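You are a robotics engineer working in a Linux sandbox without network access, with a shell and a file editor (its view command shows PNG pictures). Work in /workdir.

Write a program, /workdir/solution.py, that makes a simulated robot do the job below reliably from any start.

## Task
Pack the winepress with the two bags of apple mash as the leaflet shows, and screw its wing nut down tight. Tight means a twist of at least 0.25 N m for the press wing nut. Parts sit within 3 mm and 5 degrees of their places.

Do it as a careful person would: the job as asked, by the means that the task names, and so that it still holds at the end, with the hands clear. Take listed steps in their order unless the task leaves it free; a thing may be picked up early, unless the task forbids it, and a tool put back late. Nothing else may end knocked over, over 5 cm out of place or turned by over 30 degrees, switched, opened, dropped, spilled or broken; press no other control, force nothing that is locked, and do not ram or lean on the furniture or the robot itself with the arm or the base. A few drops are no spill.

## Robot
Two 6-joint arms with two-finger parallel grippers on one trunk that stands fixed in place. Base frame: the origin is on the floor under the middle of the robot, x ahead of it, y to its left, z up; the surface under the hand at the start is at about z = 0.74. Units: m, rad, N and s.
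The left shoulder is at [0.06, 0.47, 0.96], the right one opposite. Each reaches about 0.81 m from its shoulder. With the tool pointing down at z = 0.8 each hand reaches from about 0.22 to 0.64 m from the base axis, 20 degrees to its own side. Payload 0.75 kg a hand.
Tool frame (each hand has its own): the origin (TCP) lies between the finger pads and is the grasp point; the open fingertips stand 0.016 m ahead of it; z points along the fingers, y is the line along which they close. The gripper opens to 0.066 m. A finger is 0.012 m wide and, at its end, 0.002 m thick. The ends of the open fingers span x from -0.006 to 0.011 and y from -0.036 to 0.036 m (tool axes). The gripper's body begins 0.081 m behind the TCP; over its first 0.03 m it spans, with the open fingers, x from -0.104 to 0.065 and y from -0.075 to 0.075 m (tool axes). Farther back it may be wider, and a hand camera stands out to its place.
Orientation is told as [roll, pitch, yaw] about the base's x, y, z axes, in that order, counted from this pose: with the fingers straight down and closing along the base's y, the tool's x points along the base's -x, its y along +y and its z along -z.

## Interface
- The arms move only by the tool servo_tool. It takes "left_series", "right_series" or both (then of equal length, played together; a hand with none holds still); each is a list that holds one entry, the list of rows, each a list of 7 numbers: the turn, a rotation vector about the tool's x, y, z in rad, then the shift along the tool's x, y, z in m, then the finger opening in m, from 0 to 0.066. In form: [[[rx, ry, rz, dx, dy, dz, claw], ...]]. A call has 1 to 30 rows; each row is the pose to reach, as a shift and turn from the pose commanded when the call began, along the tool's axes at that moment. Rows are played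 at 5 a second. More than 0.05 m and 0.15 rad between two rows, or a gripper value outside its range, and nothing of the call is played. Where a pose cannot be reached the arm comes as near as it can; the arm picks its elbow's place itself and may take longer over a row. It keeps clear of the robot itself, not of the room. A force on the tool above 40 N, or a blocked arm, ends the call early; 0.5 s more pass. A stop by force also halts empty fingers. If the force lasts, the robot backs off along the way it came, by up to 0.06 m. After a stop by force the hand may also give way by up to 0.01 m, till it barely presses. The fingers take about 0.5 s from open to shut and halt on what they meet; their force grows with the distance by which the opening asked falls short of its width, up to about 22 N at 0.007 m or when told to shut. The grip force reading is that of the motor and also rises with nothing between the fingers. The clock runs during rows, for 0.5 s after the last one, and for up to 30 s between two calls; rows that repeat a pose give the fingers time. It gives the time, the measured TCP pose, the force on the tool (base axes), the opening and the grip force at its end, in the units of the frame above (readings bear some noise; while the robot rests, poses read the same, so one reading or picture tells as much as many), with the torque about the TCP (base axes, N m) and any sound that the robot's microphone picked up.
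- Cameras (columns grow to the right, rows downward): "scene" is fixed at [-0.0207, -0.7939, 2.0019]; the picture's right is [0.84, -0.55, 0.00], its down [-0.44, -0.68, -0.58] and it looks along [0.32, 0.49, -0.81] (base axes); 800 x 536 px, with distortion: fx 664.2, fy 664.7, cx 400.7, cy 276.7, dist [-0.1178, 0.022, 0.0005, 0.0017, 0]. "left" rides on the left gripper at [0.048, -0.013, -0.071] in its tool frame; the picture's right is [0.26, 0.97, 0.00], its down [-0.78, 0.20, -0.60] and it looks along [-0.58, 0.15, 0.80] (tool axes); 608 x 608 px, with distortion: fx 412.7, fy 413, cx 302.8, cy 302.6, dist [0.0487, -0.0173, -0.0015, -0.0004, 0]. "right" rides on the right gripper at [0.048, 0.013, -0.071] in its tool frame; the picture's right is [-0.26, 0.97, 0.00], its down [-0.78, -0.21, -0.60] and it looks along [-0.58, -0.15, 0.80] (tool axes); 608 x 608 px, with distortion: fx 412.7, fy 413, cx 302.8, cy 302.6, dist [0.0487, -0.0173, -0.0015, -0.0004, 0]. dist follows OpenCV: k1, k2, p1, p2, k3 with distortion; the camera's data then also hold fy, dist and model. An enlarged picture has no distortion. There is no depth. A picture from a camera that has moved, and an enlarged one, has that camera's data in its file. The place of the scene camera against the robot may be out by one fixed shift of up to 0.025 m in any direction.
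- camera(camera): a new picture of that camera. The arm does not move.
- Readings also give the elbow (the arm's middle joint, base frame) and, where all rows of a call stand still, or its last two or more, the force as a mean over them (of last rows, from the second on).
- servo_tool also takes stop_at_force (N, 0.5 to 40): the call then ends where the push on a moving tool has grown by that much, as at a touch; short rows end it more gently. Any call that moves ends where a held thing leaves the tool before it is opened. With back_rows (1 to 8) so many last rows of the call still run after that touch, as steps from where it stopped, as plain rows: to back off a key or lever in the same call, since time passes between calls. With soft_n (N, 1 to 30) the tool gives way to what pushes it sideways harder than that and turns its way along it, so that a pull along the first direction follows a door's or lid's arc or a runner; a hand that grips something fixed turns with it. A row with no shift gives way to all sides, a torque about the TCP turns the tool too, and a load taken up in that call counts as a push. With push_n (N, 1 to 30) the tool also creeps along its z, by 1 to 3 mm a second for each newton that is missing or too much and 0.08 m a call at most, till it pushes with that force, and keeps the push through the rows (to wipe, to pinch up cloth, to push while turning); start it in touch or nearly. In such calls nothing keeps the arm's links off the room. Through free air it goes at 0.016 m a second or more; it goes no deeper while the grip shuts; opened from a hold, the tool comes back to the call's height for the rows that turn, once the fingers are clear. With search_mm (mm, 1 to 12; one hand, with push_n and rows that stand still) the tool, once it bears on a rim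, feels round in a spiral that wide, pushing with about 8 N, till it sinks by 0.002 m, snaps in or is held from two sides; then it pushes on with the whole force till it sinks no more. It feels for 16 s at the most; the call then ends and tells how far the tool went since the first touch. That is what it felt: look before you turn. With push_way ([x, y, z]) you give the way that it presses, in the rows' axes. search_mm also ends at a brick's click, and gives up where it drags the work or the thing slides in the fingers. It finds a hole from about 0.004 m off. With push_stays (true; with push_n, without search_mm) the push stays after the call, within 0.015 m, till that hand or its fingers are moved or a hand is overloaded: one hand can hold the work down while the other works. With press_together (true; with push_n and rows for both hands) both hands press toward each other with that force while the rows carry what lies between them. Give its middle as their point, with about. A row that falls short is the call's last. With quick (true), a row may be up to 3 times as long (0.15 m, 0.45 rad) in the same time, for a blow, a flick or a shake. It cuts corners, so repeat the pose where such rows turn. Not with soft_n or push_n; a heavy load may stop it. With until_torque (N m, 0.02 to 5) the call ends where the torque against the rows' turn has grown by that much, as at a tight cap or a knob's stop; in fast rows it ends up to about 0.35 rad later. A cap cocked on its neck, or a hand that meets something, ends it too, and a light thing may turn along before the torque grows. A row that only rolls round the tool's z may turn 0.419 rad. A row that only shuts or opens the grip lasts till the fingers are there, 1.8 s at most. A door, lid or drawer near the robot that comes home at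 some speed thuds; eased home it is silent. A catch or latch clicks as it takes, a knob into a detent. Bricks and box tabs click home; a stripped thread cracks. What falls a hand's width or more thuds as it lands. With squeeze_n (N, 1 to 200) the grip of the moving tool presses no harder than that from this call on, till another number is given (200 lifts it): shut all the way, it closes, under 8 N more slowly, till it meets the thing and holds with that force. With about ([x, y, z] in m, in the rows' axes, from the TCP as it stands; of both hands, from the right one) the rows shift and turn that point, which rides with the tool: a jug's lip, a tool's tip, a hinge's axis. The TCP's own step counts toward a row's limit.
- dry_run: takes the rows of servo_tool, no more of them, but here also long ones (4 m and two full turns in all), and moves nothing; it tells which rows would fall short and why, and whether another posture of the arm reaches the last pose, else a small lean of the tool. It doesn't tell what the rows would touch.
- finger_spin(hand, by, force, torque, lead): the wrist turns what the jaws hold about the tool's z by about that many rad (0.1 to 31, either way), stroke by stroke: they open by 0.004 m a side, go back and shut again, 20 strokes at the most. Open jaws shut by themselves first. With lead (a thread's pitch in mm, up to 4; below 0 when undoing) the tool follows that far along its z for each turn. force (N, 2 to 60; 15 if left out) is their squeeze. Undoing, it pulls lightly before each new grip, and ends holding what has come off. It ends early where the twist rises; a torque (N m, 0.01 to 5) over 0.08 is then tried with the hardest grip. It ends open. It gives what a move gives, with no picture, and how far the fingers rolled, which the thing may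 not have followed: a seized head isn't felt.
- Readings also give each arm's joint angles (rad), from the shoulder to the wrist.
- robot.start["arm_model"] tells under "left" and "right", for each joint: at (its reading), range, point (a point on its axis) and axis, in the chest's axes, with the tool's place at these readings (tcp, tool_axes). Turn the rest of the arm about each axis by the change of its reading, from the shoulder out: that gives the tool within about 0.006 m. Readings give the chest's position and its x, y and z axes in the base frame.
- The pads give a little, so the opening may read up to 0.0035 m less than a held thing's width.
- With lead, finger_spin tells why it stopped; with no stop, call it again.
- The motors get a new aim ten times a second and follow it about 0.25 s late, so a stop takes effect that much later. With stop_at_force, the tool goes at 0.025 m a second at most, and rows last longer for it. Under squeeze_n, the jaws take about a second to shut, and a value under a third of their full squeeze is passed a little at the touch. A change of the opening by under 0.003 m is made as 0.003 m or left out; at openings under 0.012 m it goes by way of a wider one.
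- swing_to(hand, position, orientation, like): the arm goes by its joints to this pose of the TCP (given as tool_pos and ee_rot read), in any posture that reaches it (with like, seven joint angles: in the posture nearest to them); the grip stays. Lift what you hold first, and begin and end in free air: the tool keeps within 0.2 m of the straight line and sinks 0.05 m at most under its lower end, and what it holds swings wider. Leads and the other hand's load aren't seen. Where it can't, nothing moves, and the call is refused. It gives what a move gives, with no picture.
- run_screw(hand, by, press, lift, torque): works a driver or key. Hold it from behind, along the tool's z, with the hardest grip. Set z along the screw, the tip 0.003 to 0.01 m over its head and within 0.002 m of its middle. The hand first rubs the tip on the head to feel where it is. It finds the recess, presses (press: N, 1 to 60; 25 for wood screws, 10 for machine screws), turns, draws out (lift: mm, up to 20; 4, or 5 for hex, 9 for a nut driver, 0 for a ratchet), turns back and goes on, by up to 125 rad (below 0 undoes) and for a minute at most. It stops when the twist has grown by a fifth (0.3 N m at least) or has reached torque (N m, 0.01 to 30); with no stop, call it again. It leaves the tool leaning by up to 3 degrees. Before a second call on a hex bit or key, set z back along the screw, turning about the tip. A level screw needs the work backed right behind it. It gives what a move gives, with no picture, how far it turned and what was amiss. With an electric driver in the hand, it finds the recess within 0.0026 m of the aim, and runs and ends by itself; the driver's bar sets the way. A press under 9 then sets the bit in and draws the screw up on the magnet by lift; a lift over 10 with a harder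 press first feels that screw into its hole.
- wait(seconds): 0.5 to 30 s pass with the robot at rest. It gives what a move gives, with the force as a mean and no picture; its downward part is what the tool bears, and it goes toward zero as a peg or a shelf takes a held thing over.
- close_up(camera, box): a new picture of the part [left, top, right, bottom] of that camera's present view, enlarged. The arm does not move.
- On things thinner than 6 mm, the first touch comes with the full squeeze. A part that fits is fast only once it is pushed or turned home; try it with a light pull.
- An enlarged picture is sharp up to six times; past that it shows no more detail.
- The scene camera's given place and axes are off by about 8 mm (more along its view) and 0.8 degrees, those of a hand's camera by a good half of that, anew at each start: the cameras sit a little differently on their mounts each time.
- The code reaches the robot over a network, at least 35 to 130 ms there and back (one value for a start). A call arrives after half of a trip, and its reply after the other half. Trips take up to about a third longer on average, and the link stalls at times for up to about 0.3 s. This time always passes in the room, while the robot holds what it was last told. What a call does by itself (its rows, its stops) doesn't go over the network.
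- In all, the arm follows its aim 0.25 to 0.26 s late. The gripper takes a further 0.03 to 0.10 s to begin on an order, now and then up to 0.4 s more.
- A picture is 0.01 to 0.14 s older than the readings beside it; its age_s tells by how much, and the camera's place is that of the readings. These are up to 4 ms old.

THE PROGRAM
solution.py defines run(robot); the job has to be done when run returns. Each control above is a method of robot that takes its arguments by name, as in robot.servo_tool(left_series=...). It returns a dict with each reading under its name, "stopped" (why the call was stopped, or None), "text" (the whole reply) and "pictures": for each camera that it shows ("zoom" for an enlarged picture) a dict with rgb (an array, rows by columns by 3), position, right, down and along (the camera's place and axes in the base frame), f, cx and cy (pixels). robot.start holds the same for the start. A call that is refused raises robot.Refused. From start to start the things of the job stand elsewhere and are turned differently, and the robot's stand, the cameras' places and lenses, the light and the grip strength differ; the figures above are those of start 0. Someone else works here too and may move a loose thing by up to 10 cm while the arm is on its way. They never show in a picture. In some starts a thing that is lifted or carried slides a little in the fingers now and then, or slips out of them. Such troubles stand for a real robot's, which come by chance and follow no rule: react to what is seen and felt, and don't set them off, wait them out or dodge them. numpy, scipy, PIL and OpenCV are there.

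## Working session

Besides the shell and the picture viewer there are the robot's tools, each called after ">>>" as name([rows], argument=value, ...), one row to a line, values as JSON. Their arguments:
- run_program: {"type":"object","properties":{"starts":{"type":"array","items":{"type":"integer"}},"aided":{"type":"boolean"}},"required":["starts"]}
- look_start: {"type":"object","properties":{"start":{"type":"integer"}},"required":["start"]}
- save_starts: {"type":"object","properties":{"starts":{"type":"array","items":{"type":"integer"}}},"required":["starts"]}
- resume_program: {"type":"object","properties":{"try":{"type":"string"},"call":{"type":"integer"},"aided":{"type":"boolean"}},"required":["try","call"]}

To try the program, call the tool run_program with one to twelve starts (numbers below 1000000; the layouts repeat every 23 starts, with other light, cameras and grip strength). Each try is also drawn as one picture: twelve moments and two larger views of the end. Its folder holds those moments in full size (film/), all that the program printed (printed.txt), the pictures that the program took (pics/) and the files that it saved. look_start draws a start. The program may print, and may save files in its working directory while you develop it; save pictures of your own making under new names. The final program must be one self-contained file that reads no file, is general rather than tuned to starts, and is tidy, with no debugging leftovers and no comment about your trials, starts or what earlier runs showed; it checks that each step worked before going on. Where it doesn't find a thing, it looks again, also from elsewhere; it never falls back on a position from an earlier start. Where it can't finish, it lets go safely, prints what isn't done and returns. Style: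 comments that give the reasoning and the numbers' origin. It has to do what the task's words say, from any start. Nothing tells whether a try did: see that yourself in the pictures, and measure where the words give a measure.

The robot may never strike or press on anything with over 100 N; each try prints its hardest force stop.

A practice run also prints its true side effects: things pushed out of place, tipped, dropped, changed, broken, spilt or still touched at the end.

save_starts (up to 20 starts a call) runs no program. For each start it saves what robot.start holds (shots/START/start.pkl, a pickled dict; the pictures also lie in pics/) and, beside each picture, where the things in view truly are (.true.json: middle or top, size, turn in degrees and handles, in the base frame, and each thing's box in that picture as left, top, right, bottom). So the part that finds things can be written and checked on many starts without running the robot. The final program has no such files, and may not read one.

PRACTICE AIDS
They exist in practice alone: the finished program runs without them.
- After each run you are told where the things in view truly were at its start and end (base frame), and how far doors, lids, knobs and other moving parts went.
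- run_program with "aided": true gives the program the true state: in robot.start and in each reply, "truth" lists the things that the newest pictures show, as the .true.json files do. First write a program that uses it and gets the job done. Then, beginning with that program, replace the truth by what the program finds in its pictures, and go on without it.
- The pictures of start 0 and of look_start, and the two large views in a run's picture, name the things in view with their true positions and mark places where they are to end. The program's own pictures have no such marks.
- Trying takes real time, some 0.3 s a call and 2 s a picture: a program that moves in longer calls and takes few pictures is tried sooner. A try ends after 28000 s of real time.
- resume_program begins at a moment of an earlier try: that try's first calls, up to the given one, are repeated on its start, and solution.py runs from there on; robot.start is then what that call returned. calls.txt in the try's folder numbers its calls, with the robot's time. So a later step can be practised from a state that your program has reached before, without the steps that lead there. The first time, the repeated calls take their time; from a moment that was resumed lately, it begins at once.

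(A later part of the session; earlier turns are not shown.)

```bash
cd /workdir && cat src/45_search.py src/50_arm.py src/55_kinds.py
```

```text
# ---------------------------------------------------------------- finding things anew

class Evidence:
    """What one view says for and against a thing of each colour standing within `area`
    (x0, x1, y0, y1). What the robot hides, or a known body accounts for, says nothing."""

    def __init__(self, view, known, area):
        self.view, self.area = view, np.array(area)
        origin = view.camera.pose[:3, 3]
        away = norm(np.array([np.mean(area[:2]), np.mean(area[2:]), TABLE]) - origin)
        self.stride = max(int(round(2 * MM * view.focal / away)), 1)
        self.cell = self.stride * away / view.focal
        self.like = np.dstack([shrunk(layer, self.stride) for layer in np.dsplit(colour_chances(view.rgb), 2)]) @ ALIKE
        self.account_for(known)

    def account_for(self, known):
        view, size = self.view, self.like.shape[:2]
        rays = view.rays(cell_middles(size, self.stride).reshape(-1, 2))
        _, body, _, colour, _ = (x.reshape(*size, -1) for x in trace(known + view.hiders, view.camera.pose[:3, 3], rays))
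        plain = np.where(colour == PAPER, 1 - self.like[..., GREEN, None], np.take_along_axis(self.like, colour, 2))
        plain = np.where(body >= len(known), 1, np.minimum(1.3 * plain, 1) * (body >= 0))[..., 0]
        self.open = 1 - ndimage.maximum_filter(plain, 3).astype(np.float32)

    def matches(self, shape, period=2 * np.pi, rest=np.eye(4), tries=10):
        """The best few (score, pose) for a shape that lies on the table the way `rest` says."""
        view, area, colours = self.view, self.area, np.unique(shape.colour)
        coarse = max(int(round(shape.radius / 30 / self.cell)), 1)
        stride, radius = coarse * self.stride, shape.radius / (coarse * self.cell)
        # Inside the outline the right colour counts 1, the bare table -1 and any other thing -0.4;
        # just outside it the table counts 1 and the thing's main colour -1.
        green, own = self.like[..., GREEN], self.like[..., shape.colour[0]]
        layers = [1.4 * self.like[..., c] - 0.6 * green - 0.4 for c in colours] + [green - own]
        layers = shrunk(np.dstack(layers) * self.open[..., None], coarse)
        middle = apply(rest, shape.middle)
        spots = view.on_level(cell_middles(layers.shape[:2], stride), TABLE + middle[2])
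        within = ((spots[..., :2] > area[::2]) & (spots[..., :2] < area[1::2])).all(-1)
        crowd = cv2.GaussianBlur(shrunk(own * self.open, coarse) * within, (0, 0), 0.25 * radius)
        peaks = (crowd == ndimage.maximum_filter(crowd, int(0.6 * radius) | 1)) & (crowd > 0.1) & within
        found = []
        for spot in spots[peaks][np.argsort(-crowd[peaks])[:tries]]:
            yaws = np.arange(0, period, 15 * DEG)
            for reach in (0.7 * radius, 0.15 * radius):
                options = [self.slide(shape, pose(spot, about(2, yaw)) @ pose(-middle) @ rest, layers, stride, int(reach) + 1)
                           + (yaw,) for yaw in yaws]
                score, spot, yaw = max(options, key=lambda option: option[0])
                yaws = yaw + np.linspace(-10, 10, 5) * DEG
            if ((spot[:2] > area[::2]) & (spot[:2] < area[1::2])).all():
                found.append((score, pose(spot, about(2, yaw)) @ pose(-middle) @ rest))
        return sorted(found, key=lambda match: -match[0])

    def slide(self, shape, at, layers, stride, reach):
        """Draw the shape at a pose and slide the drawing over the picture: best score and place."""
        view, centre = self.view, apply(at, shape.middle)
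        outline = view.project(apply(at, shape.corners)) / stride
        low, high = np.floor(outline.min(0)).astype(int) - 3, np.ceil(outline.max(0)).astype(int) + 3
        if (high - low).max() > 200:
            return -1.0, centre
        grid = cell_middles((high - low)[::-1], stride) + low * stride
        depth, piece, _ = shape.cast(apply(inv(at), view.camera.pose[:3, 3]), view.rays(grid.reshape(-1, 2)) @ at[:3, :3])
        labels = np.where(depth < np.inf, shape.colour[piece], -1).reshape(grid.shape[:2])
        inside = labels >= 0
        rim = ndimage.binary_dilation(inside, iterations=3) & ~inside
        drawing = np.dstack([0.6 * (labels == c) / max(inside.sum(), 1) for c in np.unique(shape.colour)]
                            + [0.4 * rim / max(rim.sum(), 1)])
        window = cv2.warpAffine(layers, np.c_[np.eye(2), reach - low], tuple(map(int, high - low + 2 * reach)),
                                flags=cv2.INTER_NEAREST)
        _, score, _, best = cv2.minMaxLoc(cv2.matchTemplate(window, drawing.astype(np.float32), cv2.TM_CCORR))
        return score, view.on_level(view.project(centre) + (np.array(best) - reach) * stride, centre[2])


def shrunk(image, stride):
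    rows, columns = (n // stride for n in image.shape[:2])
    return cv2.resize(image[:rows * stride, :columns * stride], (columns, rows), interpolation=cv2.INTER_AREA)


def cell_middles(size, stride):
    return (np.dstack(np.indices(size)[::-1]) + 0.5) * stride - 0.5


def table_area(view):
    """The rectangle (x0, x1, y0, y1) that the green top covers."""
    green = ndimage.binary_opening(shrunk(colour_chances(view.rgb)[..., GREEN], 4) > 0.7, iterations=3)
    patches, _ = ndimage.label(green)
    sizes = np.bincount(patches.ravel())
    spots = view.on_level(cell_middles(green.shape, 4)[green & (sizes[patches] > 0.03 * green.sum())], TABLE)
    return np.percentile(spots[:, :2], (0.1, 99.9), axis=0).T.ravel()


# ---------------------------------------------------------------- the arms

# Link lengths, the upper arm's kink and the joints' ranges (less a margin), from robot.start["arm_model"].
# The wrist's pitch is kept from straight, where its two rolls could not be told apart.
UPPER, FORE, HAND, KINK = 0.30594, 0.3, 0.2, 0.1974
LOWEST = np.array([-2.9, -1.7, 0.62, -2.6, 0.22, -2.98])
HIGHEST = np.array([2.9, 1.17, 2.95, 2.6, 2.12, 2.98])
WIDE_OPEN = 0.066
COUNT = 0.00153                     # one step of a joint's encoder, rad


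class Trouble(Exception):
    """A step did not work out; the caller may try it again."""


def forward(q):
    """Elbow, wrist and tool pose, counted from the shoulder, for joint angles [..., 6]."""
    waist = about(2, q[..., 0])
    elbow = UPPER * (waist @ about(1, q[..., 1] + KINK))[..., 2]
    fore = waist @ about(1, q[..., 1] + q[..., 2])
    wrist = elbow + FORE * fore[..., 2]
    rot = fore @ about(2, q[..., 3]) @ about(1, q[..., 4]) @ about(2, q[..., 5])
    return elbow, wrist, pose(wrist + HAND * rot[..., 2], rot)


def inverse(tool):
    """The joint angles for tool poses; a pose out of reach gives a straight elbow."""
    x, y, z = np.moveaxis(tool[..., :3, 3] - HAND * tool[..., :3, 2], -1, 0)
    bend = np.arccos(np.clip((x * x + y * y + z * z - UPPER ** 2 - FORE ** 2) / (2 * UPPER * FORE), -1, 1))
    waist = np.arctan2(y, x)
    lean = np.arctan2(np.hypot(x, y), z) - np.arctan2(FORE * np.sin(bend), UPPER + FORE * np.cos(bend))
    m = about(1, -lean - bend) @ about(2, -waist) @ tool[..., :3, :3]
    return np.stack([waist, lean - KINK, bend + KINK, np.arctan2(m[..., 1, 2], m[..., 0, 2]),
                     np.arccos(np.clip(m[..., 2, 2], -1, 1)), np.arctan2(m[..., 2, 1], -m[..., 2, 0])], -1)


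def reachable(q):
    return ((q > LOWEST) & (q < HIGHEST)).all(-1)


def strides(q):
    """The steps between postures, each as a share of what one row may move."""
    tool = forward(q)[2]
    cosine = ((tool[1:, :3, :3] * tool[:-1, :3, :3]).sum((1, 2)) - 1) / 2
    return np.maximum(norm(np.diff(tool[:, :3, 3], axis=0)) / 0.05, np.arccos(np.clip(cosine, -1, 1)) / 0.15)


def between(path, spacing):
    """The path through joint space, filled in so that no joint steps farther than `spacing`."""
    legs = [np.linspace(a, b, int(abs(b - a).max() / spacing) + 2)[1:] for a, b in zip(path, path[1:])]
    return np.vstack([path[:1], *legs])


class Arm:
    """One arm: where its tool truly is for a reading, and how to get it to a pose despite friction.
    Joint angles are kept as read, mirrored for the left arm so that one model serves both."""

    def __init__(self, robot, name):
        self.robot, self.name, self.side = robot, name, 1 if name == "left" else -1
        self.mirror = np.array([-self.side, 1, 1, -self.side, 1, -self.side])
        self.shoulder = pose((0.06, 0.47 * self.side, 0.96))
        self.read(robot.start)
        stated = Rotation.from_euler("xyz", robot.start[name + "_ee_rot"]).as_matrix() @ np.diag([-1, 1, -1])
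        self.given_mount = inv(pose(robot.start[name + "_tool_pos"], stated)) @ stated_pose(robot.start["pictures"][name])
        # What the readings get wrong: six joint offsets, the pose of the base, that of the camera.
        self.errors, self.sightings = np.zeros(18), []
        self.fix = np.eye(4)                # what the latest picture adds to that, good only nearby
        self.opening, self.load, self.grip = WIDE_OPEN, None, np.eye(4)
        self.goal, self.way, self.learnt = self.q.copy(), np.zeros(6), np.zeros((2, 6))
        self.palm, self.sent = palm_shape(self.side), None

    def read(self, reply):
        self.q = np.array(reply[self.name + "_joint angles"])[[0, 1, 3, 4, 5, 6]] * self.mirror
        self.width, self.force = reply[self.name + "_width"], np.array(reply[self.name + "_wrist_force"])

    # -- the calibrated model

    @property
    def base(self):
        return self.fix @ self.shoulder @ step(self.errors[6:12])

    @property
    def mount(self):
        return self.given_mount @ step(self.errors[12:])

    def tool(self, q=None):
        return self.base @ forward((self.q if q is None else q) + self.errors[:6])[2]

    def joints(self, tool):
        return inverse(inv(self.base) @ tool) - self.errors[:6]

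    def calibrate(self, base_guess):
        """Fit the errors to the sightings: (reading, camera pose, information), where a sighting
        without a reading is that of the camera against its own fingers."""
        spread = np.r_[[0.05] * 6, 0.03, 0.03, 0.004, 0.006, 0.006, 0.03, [0.007] * 3, [0.012] * 3]
        floor = np.diag(np.r_[[0.5 * MM] * 3, [0.1 * DEG] * 3] ** 2)
        roots = [np.linalg.inv(np.linalg.cholesky(np.linalg.inv(information + np.eye(6)) + floor))
                 for _, _, information in self.sightings]

        def misses(e):
            base, mount = self.shoulder @ step(e[6:12]), self.given_mount @ step(e[12:])
            rows = [root @ step_of(inv(seen) @ (mount if q is None else base @ forward(q + e[:6])[2] @ mount))
                    for (q, seen, _), root in zip(self.sightings, roots)]
            return np.concatenate(rows + [(e - np.r_[np.zeros(6), base_guess, np.zeros(6)]) / spread])

        self.errors = least_squares(misses, self.errors, x_scale=spread, loss="soft_l1", f_scale=2.0).x
        self.fix = np.eye(4)
        return norm(misses(self.errors)[:-18].reshape(-1, 6))

    def capsules(self):
        """The arm as (end, end, radius): column, upper arm, forearm, wrist, hand, housing."""
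        elbow, wrist, _ = forward(self.q + self.errors[:6])
        chain = apply(self.base, [(0, 0, -0.2), (0, 0, 0), elbow, wrist])
        motor, tip, housing = apply(self.tool(), [(0, 0, -0.13), (0, 0, -0.05), (-0.09, 0, -0.12)])
        return list(zip([*chain, motor, motor], [*chain[1:], motor, tip, housing], (0.09, 0.05, 0.045, 0.045, 0.09, 0.045)))

    def fingers(self, frame, shapes=FAT_FINGERS, rough=None):
        return [Body(shapes[side], frame @ flat(y=side * self.width / 2), rough=rough) for side in (1, -1)]

    def bodies(self):
        """What of this arm may stand between another camera and a thing."""
        parts = self.fingers(self.tool()) + [Body(self.palm, self.tool())]
        for a, b, _ in self.capsules()[:4]:
            axis = unit(b - a)
            across = unit(np.cross(axis, (0.6, 0.8, 0.01)))
            parts.append(Body(limb_shape(round(norm(b - a), 2)), pose(a, np.c_[across, np.cross(axis, across), axis])))
        return parts

    # -- moving

    def lead(self, q, way):
        """How far the command has to run ahead of joints that move the given way (-1 or 1 each).
        Sag and friction were measured by stepping the joints to and fro; at the shoulder both
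        grow with the weight's moment. What a move shows beyond that is kept in `learnt`."""
        elbow, wrist, _ = forward(q)
        moment = 6.7 * UPPER * np.sin(q[1] + KINK) + 10.9 * np.hypot(*wrist[:2])
        sag = np.array([0, 0.002 + 0.0032 * moment, 0.0055, 0, 0, 0])
        friction = np.array([0.003, 0.005 + 0.0011 * moment, 0.008, 0.003, 0.004, 0.003])
        return way * friction - sag + self.learnt[(way > 0).astype(int), np.arange(6)]

    def anchor(self):
        """Rows count from the commanded pose, which is not told at the start or after a stop.
        A swing to where the arm already is makes it known."""
        self.goal, self.way = self.q.copy(), np.zeros(6)
        self.learnt[:] = 0
        aim = self.q + self.lead(self.q, self.way)
        self.sent = self.shoulder @ forward(aim)[2]
        angles = Rotation.from_matrix(self.sent[:3, :3] @ np.diag([-1, 1, -1])).as_euler("xyz")
        try:
            self.read(self.robot.swing_to(hand=self.name, position=self.sent[:3, 3].tolist(), orientation=angles.tolist(),
                                          like=np.insert(aim * self.mirror, 2, 0).tolist()))
            self.anchored = True
        except self.robot.Refused:
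            self.anchored = False

    def play(self, tools, **options):
        """Send commanded poses as rows. Returns why the robot stopped, if it did."""
        for first in range(0, len(tools), 30):
            rows = [np.r_[np.roll(step_of(inv(self.sent) @ t), 3), self.opening].tolist() for t in tools[first:first + 30]]
            reply = self.robot.servo_tool(**{self.name + "_series": [rows]}, **options)
            self.read(reply)
            self.sent = tools[first:first + 30][-1]
            if reply["stopped"]:
                self.goal, self.way, self.anchored = self.q.copy(), np.zeros(6), False
                self.sent = self.shoulder @ forward(self.q + self.lead(self.q, self.way))[2]
                return reply["stopped"]
        return None

    def follow(self, path, pace=0.8, free=True):
        """Run through joint waypoints, easing in and out. `pace` is a share of the top speed; a
        move that is not `free` may end in touch, so its end says nothing about friction."""
        fine = between(np.vstack([self.goal, path]), 0.02)
        run = np.r_[0, np.cumsum(strides(fine) + 1e-9)]
        count = int(run[-1] / pace + 2 * min(run[-1] / pace, 1)) + 1
        speeds = np.minimum(np.minimum(np.arange(count) + 1, count - np.arange(count)), 3)
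        stations = np.stack([np.interp(np.cumsum(speeds) / speeds.sum() * run[-1], run, joint) for joint in fine.T], 1)
        aims, turned_at, before = [inverse(inv(self.shoulder) @ self.sent)], self.q.copy(), self.q
        self.learnt *= np.exp(-run[-1] / 20)
        for q in stations:
            going = abs(q - turned_at) > 0.6 * COUNT
            self.way, turned_at = np.where(going, np.sign(q - turned_at), self.way), np.where(going, q, turned_at)
            aim = q + self.lead(q, self.way)
            aims += list(np.linspace(aims[-1], aim, int(strides(np.array([aims[-1], aim]))[0] / 0.92) + 2)[1:])
        stopped = self.play(self.shoulder @ forward(np.array(aims[1:] + aims[-1:]))[2])
        if stopped:
            raise Trouble(f"the {self.name} arm was stopped: {stopped}")
        self.goal = stations[-1]
        short = self.goal - self.q
        if free:
            moved, row = abs(self.q - before) > 1.5 * COUNT, (self.way > 0).astype(int)
            self.learnt[row, np.arange(6)] += np.clip(short, -0.01, 0.01)
            self.learnt[1 - row, np.arange(6)] += 0.5 * moved * np.clip(short, -0.01, 0.01)
            self.learnt = np.clip(self.learnt, -0.025, 0.025)
            if abs(short).max() > 0.08:
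                raise Trouble(f"the {self.name} arm fell short of its goal")

    def line(self, end, start=None):
        """Joint waypoints for a straight move of the tool, or None if it can't be made."""
        start = self.tool(self.goal) if start is None else start
        shift, swing = end[:3, 3] - start[:3, 3], turn_of(end[:3, :3] @ start[:3, :3].T)
        shares = np.linspace(0, 1, int(max(norm(shift) / 0.01, norm(swing) / 0.05)) + 2)[:, None]
        path = self.joints(pose(start[:3, 3] + shares * shift, Rotation.from_rotvec(shares * swing).as_matrix() @ start[:3, :3]))
        loose = ((path > LOWEST - 0.1 * (np.arange(6) != 5) - 0.05) & (path < HIGHEST + 0.04)).all()
        return path if loose and abs(np.diff(path, axis=0)).max() < 0.5 else None

    def slide_to(self, end, pace=0.3, within=None, free=True):
        """Move the tool straight to a pose and, if asked, creep on till it reads `within` of it."""
        path = self.line(end)
        if path is None:
            raise Trouble(f"the {self.name} arm can't reach there")
        self.follow(path[1:], pace, free)
        for _ in range(4 if within else 0):
            miss = step_of(inv(end) @ self.tool())
            if norm(miss[:3]) + 0.04 * norm(miss[3:]) < within:
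                break
            self.follow(path[-1:], pace)

    def set_fingers(self, opening, **options):
        self.opening = float(np.clip(opening, 0, WIDE_OPEN))
        self.play(np.array([self.sent] * 3), **options)


# ---------------------------------------------------------------- how each part is held and where it goes

PAD = np.array([3.7, 0, 8]) * MM    # middle of the fingertips' gripping faces, in the tool's axes
DOWN = np.diag([-1.0, 1.0, -1.0])   # the tool's axes when it points down and closes along y


class Kind:
    """A sort of part. `sites` are the places to pinch it: x, y, z and width in mm, the direction
    of closing in degrees from y, and a cost. At each site the hand may lean about the closing
    line, which clears the spindle and lengthens the reach, and face either way. `way` leads into
    the part's place: (outwards, upwards) in mm. `period` is the turn after which it looks alike."""

    def __init__(self, name, shape, count, period, sites=(), way=(), rough=0.3 * MM):
        self.name, self.shape, self.count, self.period, self.rough = name, shape, count, period, rough
        self.way, grasps, widths, costs = np.array(way) * MM, [], [], []
        for x, y, z, width, angle, cost in sites:
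            # Tipping the closing line as well makes the part turn as it is gripped: a last resort.
            for roll in (0,) if cost else (0, 14, -14, 26, -26):
                for lean in (0, 10, -10, 20, -20, 28, -28, 36, -36, 44, -44, 52, -52, 60, -60):
                    for flip in (0, np.pi):
                        rot = about(2, angle * DEG) @ about(0, roll * DEG) @ about(1, lean * DEG) @ DOWN @ about(2, flip)
                        grasps.append(pose(np.array([x, y, z]) * MM, rot) @ pose(-PAD))
                        widths.append(width * MM)
                        costs.append(cost + (lean / 40) ** 2 + (4 + abs(roll) / 5 if roll else 0))
        self.grasps, self.widths, self.costs = np.array(grasps), np.array(widths), np.array(costs)


def bag_site(along, height):
    back = np.sqrt(53 ** 2 - max(abs(along) - 5, 0) ** 2)
    return (9 + back) / 2, along, height, back - 9, 90, abs(along) / 20 + (height - 50) / 20


BAGS = Kind("bag", BAG, 2, 2 * np.pi, [bag_site(y, z) for y in (0, 16, -16, 21, -21) for z in (50, 56)],
            [(14, 40), (7, 5), (0, 3)], rough=0.9 * MM)
# The fingers take a stave's top, where they stay above the bag and the outer one bears on the hoop.
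BASKETS = Kind("basket half", BASKET, 2, 2 * np.pi,
               [(62.2 * np.cos(a), 62.2 * np.sin(a), 86, 9.9, 90 + a / DEG, round(abs(a) - 0.19, 1) * 1.5) for a in STAVES[1:-1]],
               [(9, 95), (9, 20), (0, 3)])
PINS = Kind("pin", PIN, 2, np.pi, [(0, 0, 11, 7.2, 0, 0), (0, 0, 11, 31.6, 90, 0.3)], [(0, 42), (0, 27)])
BOARDS = Kind("board", BOARD, 2, 2 * np.pi, [(28.1, y, 24.5, 17.7, 90, abs(y) / 25) for y in (0, 12, -12, 22, -22)],
              [(14, 30), (0, 17), (0, 3)])
BLOCKS = Kind("block", BLOCK, 4, np.pi, [(x, 0, 14, 24, 0, abs(x) / 25) for x in (0, 14, -14, 22, -22)], [(8, 25), (0, 3)])
NUTS = Kind("wing nut", NUT, 1, np.pi, [(0, 0, 22, 31.4, 0, 0)], [(0, 20), (0, 3)])
HOLDERS = Kind("pin holder", HOLDER, 1, np.pi)
KINDS = (BAGS, BASKETS, BOARDS, BLOCKS, NUTS, HOLDERS)


class Thing(Body):
    """A loose part; `place` is the place in the press that it has been put to, if any."""

    def __init__(self, kind, at):
        super().__init__(kind.shape, at, rough=kind.rough)
        self.kind, self.place = kind, None

    @property
    def middle(self):
        return apply(self.pose, self.shape.middle)


class Place:
    """Where a part belongs: a frame whose x points away from the spindle, and the turns about
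    its z at which the part is right."""

    def __init__(self, kind, frame, turns=(0,)):
        self.kind, self.frame, self.turns = kind, frame, np.array(turns, float)

    def target(self, turned_by, out=0.0, up=0.0):
        return self.frame @ flat(out, 0, up, turned_by)

    def nearest_turn(self, at):
        return self.turns[abs(wrap(self.turns - yaw_of(inv(self.frame) @ at))).argmin()]

    def miss(self, at):
        """How far a part at this pose is from the place: in m at its middle, and in rad."""
        target, middle = self.target(self.nearest_turn(at)), self.kind.shape.middle
        return norm(apply(at, middle) - apply(target, middle)), norm(turn_of((inv(target) @ at)[:3, :3]))


def leaflet_steps(press):
    """The places, step by step as the leaflet has them. The heights are those of the parts piled
    up: platform 64, bags 68, boards 30, blocks 22; the baskets stand on the tray's floor."""
    def pair(kind, out, height, angle=0.0, turns=(0,)):
        return [Place(kind, press @ flat(yaw=angle + half) @ flat(out * MM, 0, height * MM), turns) for half in (0, np.pi)]

    across = (np.pi / 2, -np.pi / 2)
    return [pair(BAGS, 0, 64), pair(BASKETS, 0, 55), pair(PINS, SOCKET[1], 145.5, np.pi / 2, across), pair(BOARDS, 0, 132),
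            pair(BLOCKS, 28, 162, np.pi / 2, across), pair(BLOCKS, 28, 184, 0, across),
            [Place(NUTS, press @ flat(z=225 * MM), np.arange(24) * 15 * DEG)]]
```

```bash
cd /workdir && cat src/60_room.py src/65_plan.py; echo ------; cat /tmp/a.py; echo -----; cat dev/env.py dev/util.py dev/exp_tuck.py tools/build.py; ls runs
```

```text
# ---------------------------------------------------------------- keeping clear

WIDE = 16 * MM                      # berth on the way from one spot to another
SNUG = 1.2 * MM                     # least gap beside a finger that pictures guide


def to_segment(points, a, b):
    along = b - a
    share = ((points - a) * along).sum(-1, keepdims=True) / (along * along).sum(-1, keepdims=True)
    return norm(points - a - np.clip(share, 0, 1) * along)


def carry(tools, points):
    return (points @ np.swapaxes(tools[:, :3, :3], 1, 2) + tools[:, None, :3, 3]).astype(np.float32)


class Room:
    """Everything that one arm must not touch: bodies, the table, the walls and the robot itself."""

    def __init__(self, arm, other, bodies, area):
        self.arm, self.other, self.bodies, self.area = arm, other, bodies, area

    def gaps(self, points, bodies, far):
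        """For points [pose, point, xyz]: each pose's least distance from anything, up to `far`."""
        flat_points = points.reshape(-1, 3)
        x, y, z = flat_points.T
        # Walls stand behind and to the left of the table; the robot's plinth is 0.09 higher than it.
        gap = np.minimum.reduce([z - TABLE, self.area[1] - x, np.maximum(self.area[3] + 0.02 - y, 0.2 - x),
                                 np.maximum(z - TABLE - 0.09, x - 0.2), np.full_like(z, far)])
        low = np.flatnonzero(z < TABLE + 0.27 + far)
        for body in bodies:
            local = (flat_points[low] - body.pose[:3, 3].astype(np.float32)) @ body.pose[:3, :3].astype(np.float32)
            near = (abs(local - body.shape.middle) < body.shape.half + far).all(1)
            if near.any():
                gap[low[near]] = np.minimum(gap[low[near]], body.shape.distance(local[near]))
        return gap.reshape(points.shape[:2]).min(1)

    def clearance(self, q, opening, grip=None, shape=None, between_fingers=(), fine=True, far=WIDE + 2 * MM):
        """The least gap for each posture. The hand's body and the arm, which pictures don't guide,
        count as fatter than they are. `shape` rides in the hand at the pose `grip`."""
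        arm, spacing = self.arm, (4 if fine else 9) * MM
        elbow, wrist, tools = forward(q + arm.errors[:6])
        elbow, wrist, tools = apply(arm.base, elbow), apply(arm.base, wrist), arm.base @ tools
        points = [part[side].cloud(step_size) + (0, side * opening / 2, 0) for side in (1, -1)
                  for part, step_size in ((FINGER_TIPS, spacing), (FINGERS, 2 * spacing))]
        if shape is not None:
            points.append(apply(grip, shape.cloud(9 * MM)))
        limbs = np.stack([*np.linspace(elbow, wrist, 9), wrist + 0.04 * tools[:, :3, 2]], 1)
        everything = self.bodies + list(between_fingers)
        gap = [self.gaps(carry(tools, np.vstack(points)), self.bodies, far),
               self.gaps(carry(tools, arm.palm.cloud(14 * MM)), everything, far + 6 * MM) - 6 * MM,
               self.gaps(limbs.astype(np.float32), everything, far + 0.042) - 0.042]
        hand = carry(tools, np.vstack([arm.palm.cloud(30 * MM), *(p[::6] for p in points)]))
        shoulder = arm.base[:3, 3]
        for a, b, radius in ((shoulder - 0.2 * UP, shoulder, 0.09), (shoulder, elbow[:, None], 0.05)):
            gap.append(to_segment(hand, a, b).min(1) - radius)
        # The housing behind the hand swings close to the forearm; that gap is known well.
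        housing = carry(tools, arm.palm.pieces[2])
        gap.append(np.where(to_segment(housing, elbow[:, None], wrist[:, None]).min(1) > 0.036, far, -far))
        for a, b, radius in self.other.capsules():
            gap += [to_segment(hand, a, b).min(1) - radius, to_segment(limbs, a, b).min(1) - radius - 0.04]
        return np.min(gap, 0)

    def raised(self, q, height, inwards=0.0, aside=(0, 0)):
        """Waypoints that lift the wrist to a height, drawing it in where the arm's length demands."""
        arm = self.arm
        tool = arm.tool(q)
        wrist = apply(tool, (0, 0, -HAND)) - arm.base[:3, 3]
        rise = max(height - arm.base[2, 3] - wrist[2], 0)
        reach = np.sqrt(max(0.585 ** 2 - (wrist[2] + rise) ** 2, 0.01))
        shift = np.r_[aside - unit(wrist[:2]) * max(norm(wrist[:2]) - reach, inwards), rise]
        return arm.line(shifted(tool, shift), tool) if norm(shift) > 2 * MM else q[None]

    def route(self, goal, berth=WIDE):
        """Legs (up, across, down) from the arm's present goal to another: the lowest that is clear,
        so that a part which slips has not far to fall."""
        arm = self.arm
        ends = np.array([arm.goal, goal])
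        load = (arm.grip, arm.load.shape) if arm.load else (None, None)
        opening = arm.width if arm.load else arm.opening
        spots = arm.tool(ends)[:, :3, 3]
        start_gaps = np.minimum(self.clearance(ends, opening, *load, fine=False, far=berth + 2 * MM) - MM, 3 * MM)
        heights = arm.tool(ends)[:, 2] @ (0, 0, -HAND, 1)

        def clear(leg):
            q = between(leg, 0.025)
            # Near either end the gap need only grow from what it is there.
            away = norm(arm.tool(q)[:, None, :2, 3] - spots[:, :2])
            need = np.minimum((start_gaps + 0.25 * away).min(1), berth)
            return all((self.clearance(q[k::4], opening, *load, fine=False, far=berth + 2 * MM) >= need[k::4]).all()
                       for k in range(min(4, len(q))))

        chance = np.random.default_rng(0)
        trials = [(height, inwards, np.zeros((2, 2))) for inwards in (0, 0.1)
                  for height in np.arange(heights.min(), heights.max() + 0.27, 0.03)]
        trials += [(heights.min() + chance.uniform(0, 0.3) * chance.integers(2), 0, chance.normal(0, 0.05, (2, 2))) for _ in range(60)]
        for height, inwards, asides in trials:
            up, down = (self.raised(q, height, inwards, aside) for q, aside in zip(ends, asides))
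            if up is not None and down is not None:
                legs = [leg for leg in (up, np.array([up[-1], down[-1]]), down[::-1]) if len(leg) > 1]
                if all(clear(leg) for leg in sorted(legs, key=len)):
                    return legs
        raise Trouble(f"no clear way for the {arm.name} arm")


# ---------------------------------------------------------------- choosing grasps

LOOK = 70 * MM                      # the hand looks at a part from this far back along its fingers
LIFT = 18 * MM
ROOMY, NARROW = 14 * MM, 5 * MM     # how much wider than a part the fingers open, with and without room


def backed(tools, by):
    return tools @ flat(z=-by)


def strain(arm, tools):
    """What it costs the arm to take up all of these poses [pose, grasp]: nothing well inside its
    range, more with a nearly straight elbow or wrist, where friction tells most, and inf beyond."""
    q = arm.joints(np.array(tools))
    cost = (np.maximum(1.1 - q[..., 2], 0) / 0.4) ** 2 + (np.maximum(0.6 - q[..., 4], 0) / 0.35) ** 2
    cost += (np.maximum(abs(q[..., 5]) - 2.6, 0) / 0.3) ** 2 + (np.maximum(q[..., 4] - 1.8, 0) / 0.3) ** 2
    steady = abs(np.diff(q, axis=0)).max(-1).max(0) < 1.5
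    return np.where(reachable(q).all(0) & steady, cost.max(0), np.inf)


def tightness(gap):
    return np.inf if gap < SNUG else 2 * max(1 - gap / (5 * MM), 0) ** 2


def lift_of(kind):
    return LIFT + (24 * MM if kind is PINS else 0)      # a pin's prongs have to leave their holes


def pick_strain(arm, kind, tools):
    return strain(arm, [backed(tools, LOOK), tools, shifted(tools, lift_of(kind) * UP)])


def place_strain(arm, place, turned_by, grasps):
    tools = [place.target(turned_by, out, up) @ grasps for out, up in (*place.kind.way, (0, 0))]
    return strain(arm, tools + [backed(tools[-1], LOOK)])


def reach_gap(room, kind, at, grasp, opening):
    """The least gap as open fingers go to or come from a part at this pose."""
    q = room.arm.joints(np.array([backed(at @ grasp, by) for by in (0, 0.012, 0.03, 0.05, LOOK)]))
    return room.clearance(q, min(opening, WIDE_OPEN), between_fingers=[Body(kind.shape, at)], far=6 * MM).min()


def place_gap(room, place, turned_by, grasp, width):
    kind = place.kind
    tools = np.array([place.target(turned_by, out, up) @ grasp for out, up in (*kind.way, (0, 0))])
    gap = room.clearance(between(room.arm.joints(tools), 0.04), width, far=6 * MM).min()
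    return gap if gap < SNUG else min(gap, reach_gap(room, kind, place.target(turned_by), grasp, width + NARROW))


def cheapest(offers, surcharge, tries=150):
    """The (cost, offer) with the least sum of its known cost and a surcharge that is slow to work out."""
    best = np.inf, None
    for cost, *offer in sorted(offers, key=lambda o: o[0])[:tries]:
        if cost >= best[0]:
            break
        best = min(best, (cost + surcharge(*offer), offer), key=lambda b: b[0])
    return best


class Planner:
    """Weighs the ways of bringing one of some things to one of some places."""

    def __init__(self, bench, things, places):
        self.bench, self.things, self.places, self.kind = bench, things, places, places[0].kind
        self.place_cost, self.pick_cost = lru_cache(None)(self.place_cost), lru_cache(None)(self.pick_cost)
        # For each arm and grasp that can serve a place: (cost, arm, grasp's number, place, turn).
        self.endings = []
        for arm in bench.arms:
            for place in places:
                for turned_by in place.turns:
                    costs = self.kind.costs + place_strain(arm, place, turned_by, self.kind.grasps)
                    self.endings += [(costs[k], arm, k, place, turned_by) for k in np.flatnonzero((costs < np.inf) & (self.kind.costs < 4))]

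    def place_cost(self, arm, k, place, turned_by):
        room = self.bench.room(arm, [t for t in self.things if t.place is place or t is arm.load])
        return tightness(place_gap(room, place, turned_by, self.kind.grasps[k], self.kind.widths[k]))

    def pick_cost(self, arm, k, thing):
        room, kind = self.bench.room(arm, [thing]), self.kind
        return tightness(reach_gap(room, kind, thing.pose, kind.grasps[k], kind.widths[k] + NARROW + 2 * MM))

    def pick(self):
        """(arm, grasp's number, thing): for one move if that is cheap, else for the first of two,
        between which the part is set down nearer to the press or better turned."""
        kind = self.kind
        strains = {(arm, thing): pick_strain(arm, kind, thing.pose @ kind.grasps) for arm in self.bench.arms for thing in self.things}
        taken = {thing.place for thing in self.things}
        offers = [(cost + 0.5 * strains[arm, thing][k], arm, k, thing, place, turned_by)
                  for cost, arm, k, place, turned_by in self.endings for thing in self.things
                  if thing.place is place or place not in taken]

        def surcharge(arm, k, thing, place, turned_by):
            cost = self.place_cost(arm, k, place, turned_by)
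            return cost if cost == np.inf else cost + self.pick_cost(arm, k, thing)

        cost, offer = cheapest(offers, surcharge, tries=400)
        if offer:
            return offer[:3]
        offers = [(kind.costs[k] + 0.5 * costs[k], arm, k, thing)
                  for (arm, thing), costs in strains.items() for k in np.flatnonzero(costs < np.inf)]
        cost, offer = cheapest(offers, self.pick_cost, tries=400)
        if offer is None:
            raise Trouble(f"no grasp reaches a {kind.name}")
        return offer

    def place(self, arm):
        """(place, turn) for the part as it now lies in the hand, or None."""
        grasp, room = inv(arm.grip), self.bench.room(arm, [arm.load])
        taken = {thing.place for thing in self.things if thing is not arm.load}
        offers = [(place_strain(arm, place, turned_by, grasp[None])[0], place, turned_by)
                  for place in self.places if place not in taken for turned_by in place.turns]
        return cheapest(offers, lambda place, turned_by: tightness(place_gap(room, place, turned_by, grasp, arm.width) + 0.5 * MM))[1]

    def stopover(self, arm):
        """A free spot on the table where the held part can be set down and taken up again for its place."""
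        kind, area, room, grasp = self.kind, self.bench.area, self.bench.room(arm, [arm.load]), inv(arm.grip)
        x, y = np.meshgrid(np.arange(area[0] + 0.08, 0.66, 0.03), np.arange(area[2] + 0.1, area[3] - 0.1, 0.03))
        spots = np.c_[x.ravel(), y.ravel(), np.full(x.size, TABLE)]
        ring = np.c_[arc(norm(kind.shape.half[:2]), 0, 2 * np.pi, 24), np.zeros(24)]
        columns = np.vstack([ring * share + height * UP for share in (0, 0.5, 1) for height in (0.025, 0.07)])
        spots = spots[room.gaps((spots[:, None] + columns).astype(np.float32), room.bodies, 0.02) > 0.012]
        yaws = np.arange(24) * 15 * DEG
        poses = pose(np.repeat(spots, 24, 0), about(2, np.tile(yaws, len(spots)))) @ pose(-kind.shape.middle * (1, 1, 0))
        down = pick_strain(arm, kind, poses @ grasp)
        poses, down = poses[down < np.inf], down[down < np.inf]
        down += 3 * norm(poses[:, :2, 3] - arm.load.pose[:2, 3]) + 3 * norm(poses[:, :2, 3] - self.bench.press.pose[:2, 3])
        offers, served = [], 0
        for cost, taker, k, place, turned_by in sorted(self.endings, key=lambda ending: ending[0]):
            cost += self.place_cost(taker, k, place, turned_by)
            if cost < np.inf:
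                costs = cost + down + pick_strain(taker, kind, poses @ kind.grasps[k])
                offers += [(costs[n], n, taker, k) for n in np.argsort(costs)[:25] if costs[n] < np.inf]
                served += 1
                if served == 16:
                    break

        def surcharge(n, taker, k):
            return (tightness(reach_gap(room, kind, poses[n], grasp, arm.width + ROOMY))
                    + tightness(reach_gap(self.bench.room(taker, [arm.load], alone=True), kind, poses[n], kind.grasps[k], kind.widths[k] + ROOMY)))

        offer = cheapest(offers, surcharge)[1]
        if offer is None:
            raise Trouble(f"no free spot for the {kind.name}")
        return poses[offer[0]]
------
exec(open('/workdir/dev/env.py').read())
PP=pickle.load(open('dev/presses.pkl','rb'))
class R: pass
KK={k.shape:k for k in KINDS+(PINS,)}
class B:
    def room(s,arm,without=(),alone=False): return Room(arm,s.arms[arm is s.arms[0]],[b for b in s.things if b not in without]+[s.press,s.leaf],s.area)
def desc(kind,k):
    g=kind.grasps[k]; return 'site%s lean%.0f'%((apply(g,PAD)/MM).round(),np.arccos(-g[2,2])/DEG)+(' ROLL' if abs(g[2,1])>.01 else '')
LEAF={2:(711,-18,-7),3:(737,-153,5),4:(698,-110,-3),5:(723,65,5),6:(805,-77,1),7:(692,-151,-4),8:(733,-127,-3),9:(759,-36,8),10:(722,-88,8),11:(699,-46,5),13:(747,-84,0),14:(704,-162,-10),15:(723,-85,10),16:(771,32,-7),17:(765,-86,8),18:(680,-50,-5)}
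for s in map(int,sys.argv[1:]):
    st,T=start_of(s); r=R(); r.start=st; b=B(); b.arms=[Arm(r,'left'),Arm(r,'right')]; px,py=PP[s]
    for a in b.arms: a.q=a.goal=np.array([-1.7*a.side,-.4,1.97,0,1.57,0])
    b.area=np.array([px-.225,px+.525,py-.675,py+.675]); b.press=Body(PRESS,flat(px,py,TABLE)); L=LEAF.get(s,(px*1e3+260,py*1e3,0)); b.leaf=Body(LEAFLET,flat(L[0]*MM,L[1]*MM,TABLE,L[2]*DEG))
    b.things=[Thing(KK[k],P) for k,P in (true_pose(t) for t in T if t['name'] in KIND)]
    out=[]; t0=time.time()
    try:
      for places in leaflet_steps(b.press.pose):
        kind=places[0].kind
        for it in range(8):
            op=[p for p in places if not any(t.place is p for t in b.things)]
            if not op: break
            pl=Planner(b,[t for t in b.things if t.kind is kind and not t.place],op); arm,k,thing=pl.pick(); home=arm.goal
            arm.opening=kind.widths[k]+ROOMY; n1=len(b.room(arm).route(arm.joints(backed(thing.pose@kind.grasps[k],LOOK))))
            arm.load=thing; arm.grip=inv(kind.grasps[k]); arm.width=kind.widths[k]; arm.goal=arm.joints(shifted(thing.pose,lift_of(kind)*UP)@kind.grasps[k])
            o=pl.place(arm)
            if o: entry=o[0].target(o[1],*kind.way[0]); P=o[0].target(o[1]); thing.place=o[0]
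            else: P=pl.stopover(arm); entry=shifted(P,LIFT*UP)
            legs=b.room(arm,[thing]).route(arm.joints(entry@kind.grasps[k]))
            out.append('%s %s %s%s'%(kind.name[:5],arm.name[0],desc(kind,k).split()[-1] if 'ROLL' not in desc(kind,k) else desc(kind,k),'' if o else ' FERRY'))
            thing.pose=P; arm.load=None; arm.goal=home
    except Trouble as e: out.append('!!! %s'%e)
    print(s,PP[s][0].round(2),PP[s][1].round(2),'%.0fs'%(time.time()-t0),'; '.join(out))
-----
import time,pickle,glob,json,sys,os
os.environ['OPENBLAS_NUM_THREADS']='1'
for f in sorted(glob.glob('/workdir/src/*.py')):
    exec(compile(open(f).read(),f,'exec'))
exec(compile(open('/workdir/dev/util.py').read(),'util.py','exec'))
np.set_printoptions(precision=2,suppress=True,linewidth=200)
KIND={'apple mash bag':BAG,'basket half':BASKET,'locking pin':PIN,'press board':BOARD,'press block':BLOCK,'press wing nut':NUT,'pin holder':HOLDER}
OFF={BAG:31,BASKET:34.3,BOARD:28.5}
def true_pose(t):
    k=KIND[t['name']]; c=t['centre']; T=flat(c[0],c[1],t['foot_top_z'][0],t['yaw']*DEG)
    if k in OFF: T=T@flat(yaw=np.pi/2)@flat(x=-OFF[k]*MM)
    if k is PIN: T=T@flat(z=0.024,yaw=np.pi/2)
    return k,T
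def draw(lines,scale=1):
    im=cv2.resize(lines.view.rgb[...,::-1].clip(0,255).astype(np.uint8),None,fx=scale,fy=scale,interpolation=cv2.INTER_CUBIC)
    if not len(lines.body): return im
    fr=np.array([b.pose for b in lines.bodies])[lines.body]
    px=lines.view.project(np.einsum('nij,nj->ni',fr[:,:3,:3],lines.point)+fr[:,:3,3])
    m=getattr(lines,'match',np.ones(len(px)))
    for p,w in zip(px,m): cv2.circle(im,tuple(int(x) for x in np.round(((p+.5)*scale-.5)*16)),16,(255,255,0) if w>.5 else (255,0,255),-1,cv2.LINE_AA,4)
    return im
def tile(ims,cols):
    h=max(i.shape[0] for i in ims); w=max(i.shape[1] for i in ims)
    M=np.zeros(((len(ims)+cols-1)//cols*h,cols*w,3),np.uint8)
    for k,i in enumerate(ims): M[k//cols*h:k//cols*h+i.shape[0],k%cols*w:k%cols*w+i.shape[1]]=i
    return M
def rpy(a): return Rotation.from_euler('xyz',a).as_matrix()@np.diag([-1.,1,-1])
def start_of(s):
    st=pickle.load(open(f'/workdir/shots/{s}/start.pkl','rb')); T={}
    for f in glob.glob(f'/workdir/shots/{s}/pics/*.true.json'):
        d=json.load(open(f))
        for t in (d if isinstance(d,list) else d['things']): T[(t['name'],tuple(t['centre']))]=t
    return st,list(T.values())
def colour_features(rgb):
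    logs = np.log(rgb + 8.0)
    return np.stack([logs[..., 0] - logs[..., 1], logs[..., 1] - logs[..., 2], logs.mean(-1)], -1).astype(np.float32)
PAINT=np.array([(60,160,60),(0,0,255),(0,220,255),(20,70,140),(255,230,200),(0,0,0),(255,255,255),(255,0,255)],np.float32)
def paint(v): return (colour_chances(v.rgb)@PAINT).astype(np.uint8)

import pickle
def run(robot):
    arms=[Arm(robot,n) for n in ('left','right')]
    for a in arms:
        a.anchor(); print(a.anchored,(a.goal-a.q).round(3))
        q=a.joints(pose((0.15,0.25*a.side,1.06),about(2,-a.side*1.18)@np.diag([-1,1,-1])))
        a.follow([q]); print(q.round(2),((q-a.q)*1e3).round(1))
    P=[robot.camera(camera='scene')['pictures']['scene']]
    for box in ([0,0,410,275],[390,0,800,275],[0,261,410,536],[390,261,800,536]): P.append(robot.close_up(camera='scene',box=box)['pictures']['zoom'])
    F={}
    for a in arms:
        F[a.name]=[]
        for w in (0.066,0.02):
            a.set_fingers(w); F[a.name].append((a.width,dict(robot.camera(camera=a.name)['pictures'][a.name])))
    pickle.dump(([dict(p) for p in P],[a.q for a in arms],F,[a.given_mount for a in arms]),open('tuck.pkl','wb'))
"""build.py [dev file ...]: concatenates src/*.py (and development hooks) into solution.py"""
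import glob,sys
open('/workdir/solution.py','w').write(''.join(open(f).read() for f in sorted(glob.glob('/workdir/src/*.py'))+sys.argv[1:]))
002_start2
003_start2
004_start2
005_start1
005_start13
005_start15
006_start6
007_start6
008_start2
009_start2
010_start2
010_start7
011_start0
011_start12
011_start15
011_start18
011_start2
011_start3
011_start5
011_start7
```

View /workdir/start0/pics/000_scene.png

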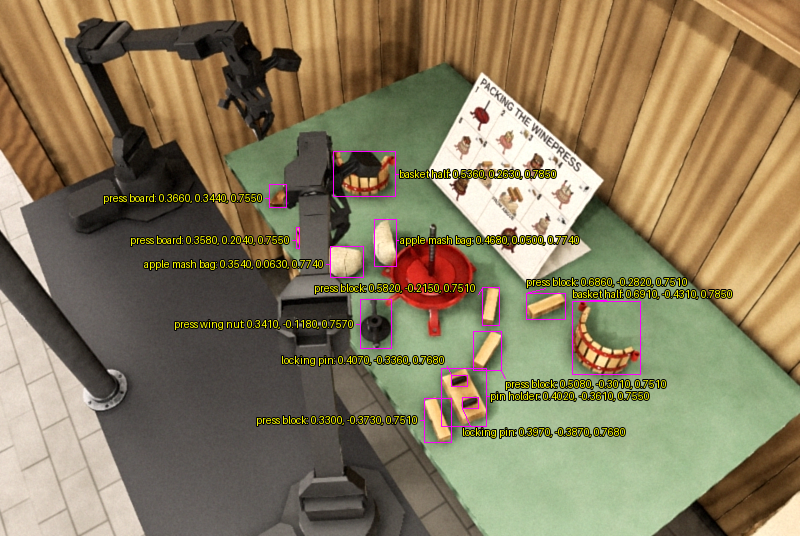

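```bash
cd /workdir && cp /tmp/a.py dev/plan_dry.py && (timeout 280 python3 dev/plan_dry.py 0 1 3 4 5 6 7 8 9 > /tmp/o1.txt 2>&1 & timeout 280 python3 dev/plan_dry.py 10 11 12 13 14 15 16 17 18 19 > /tmp/o2.txt 2>&1; wait; cat /tmp/o1.txt /tmp/o2.txt)
```

```text
0 0.5 -0.1 7s bag r lean28; bag l lean0 FERRY; !!! no clear way for the right arm
1 0.45 -0.05 8s bag r lean28; bag l lean36; baske r lean28; baske l lean10 FERRY; baske r lean36; pin r lean0; pin r lean36; board l lean28; board l lean44; block r lean20; block r lean28; block r lean20; block r lean20; wing  r lean20
3 0.5 -0.1 8s bag r lean28; bag l lean36 FERRY; !!! no clear way for the right arm
4 0.45 -0.15 10s bag r lean20; bag l lean44; baske r lean28; baske r lean28; pin r lean0; pin r lean10; board l lean52; board l lean20 FERRY; board r lean20; block r lean20; block r lean20; block r lean20; block r lean20; wing  r lean10
5 0.5 -0.0 3s bag l lean28; !!! no clear way for the left arm
6 0.55 -0.1 2s bag r lean28; !!! no free spot for the bag
7 0.45 -0.15 15s bag r lean20; bag r lean28; baske r lean28; baske l lean20 FERRY; baske r lean28; pin r lean0; pin r lean10; board l lean52; board l lean0 FERRY; board r lean28; block r lean20; block r lean20; block r lean20; block r lean10; wing  r lean10
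8 0.5 -0.15 15s bag r lean28; bag l lean10 FERRY; bag r lean20; baske r lean28; baske l lean60; pin r lean0; pin r lean20; board l lean0 FERRY; board r lean28; board l lean0 FERRY; board r lean28; block r lean20; block r lean20; block r lean20; block r lean28; wing  r lean20
9 0.55 -0.1 10s bag r lean28; bag r lean44; baske r lean28; baske l lean28 FERRY; baske r lean36; pin r lean10; pin r lean44; board l lean0 FERRY; board r lean28; board l lean28 FERRY; !!! no clear way for the right arm
10 0.45 -0.1 12s bag r lean20; bag l lean28; baske r lean28; baske l lean44; pin r lean0; pin r lean20; board l lean36; board l lean0 FERRY; board r lean28; block r lean20; block r lean20; block r lean10; block r lean20; wing  r lean20
11 0.45 -0.15 11s bag r lean20; bag l lean20 FERRY; bag r lean28; baske r lean28; !!! no clear way for the right arm
12 0.5 -0.1 13s bag r lean28; bag l lean10 FERRY; bag r lean28; baske r lean28; baske l lean44 FERRY; baske r lean28; pin r lean10; pin r lean36; board l lean52; board l lean28 FERRY; !!! no clear way for the right arm
13 0.5 -0.1 10s bag r lean28; bag r lean36; baske r lean28; baske l lean52; pin r lean10; pin r lean36; board l lean52; board l lean0 FERRY; !!! no clear way for the right arm
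14 0.45 -0.05 14s bag l lean36; bag l lean0 FERRY; bag r lean28; baske r lean36; baske l lean36; pin r lean0; pin r lean44; board l lean28; board l lean44; block r lean20; block r lean28; block r lean20; block r lean0 FERRY; block r lean28; wing  r lean20
15 0.45 -0.1 22s bag r lean20; bag l lean0 FERRY; bag r lean28; baske l lean44; baske r lean36 FERRY; baske r lean28; pin r lean0; pin r lean20; board l lean36; board l lean0 FERRY; board r lean28; block r lean20; block r lean20; block r lean20; block r lean20; !!! no clear way for the right arm
16 0.5 -0.0 12s bag l lean44; bag l lean20 FERRY; bag l lean28; baske r lean28; baske l lean52; pin r lean20; pin r lean0 FERRY; pin l lean20; board l lean28; !!! no clear way for the left arm
17 0.5 -0.1 5s !!! no clear way for the right arm
18 0.45 -0.05 8s bag l lean28; bag r lean28; baske r lean28; baske l lean20 FERRY; baske l lean36; pin r lean0; pin r lean44; board l lean28; !!! no clear way for the left arm
19 0.5 -0.1 16s bag l lean0 FERRY; bag r lean28; bag l lean10 FERRY; bag r lean28; baske r lean28; baske l lean52 FERRY; baske r lean36; pin r lean10; pin r lean36; board l lean52; board l lean0 FERRY; !!! no clear way for the right arm
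```

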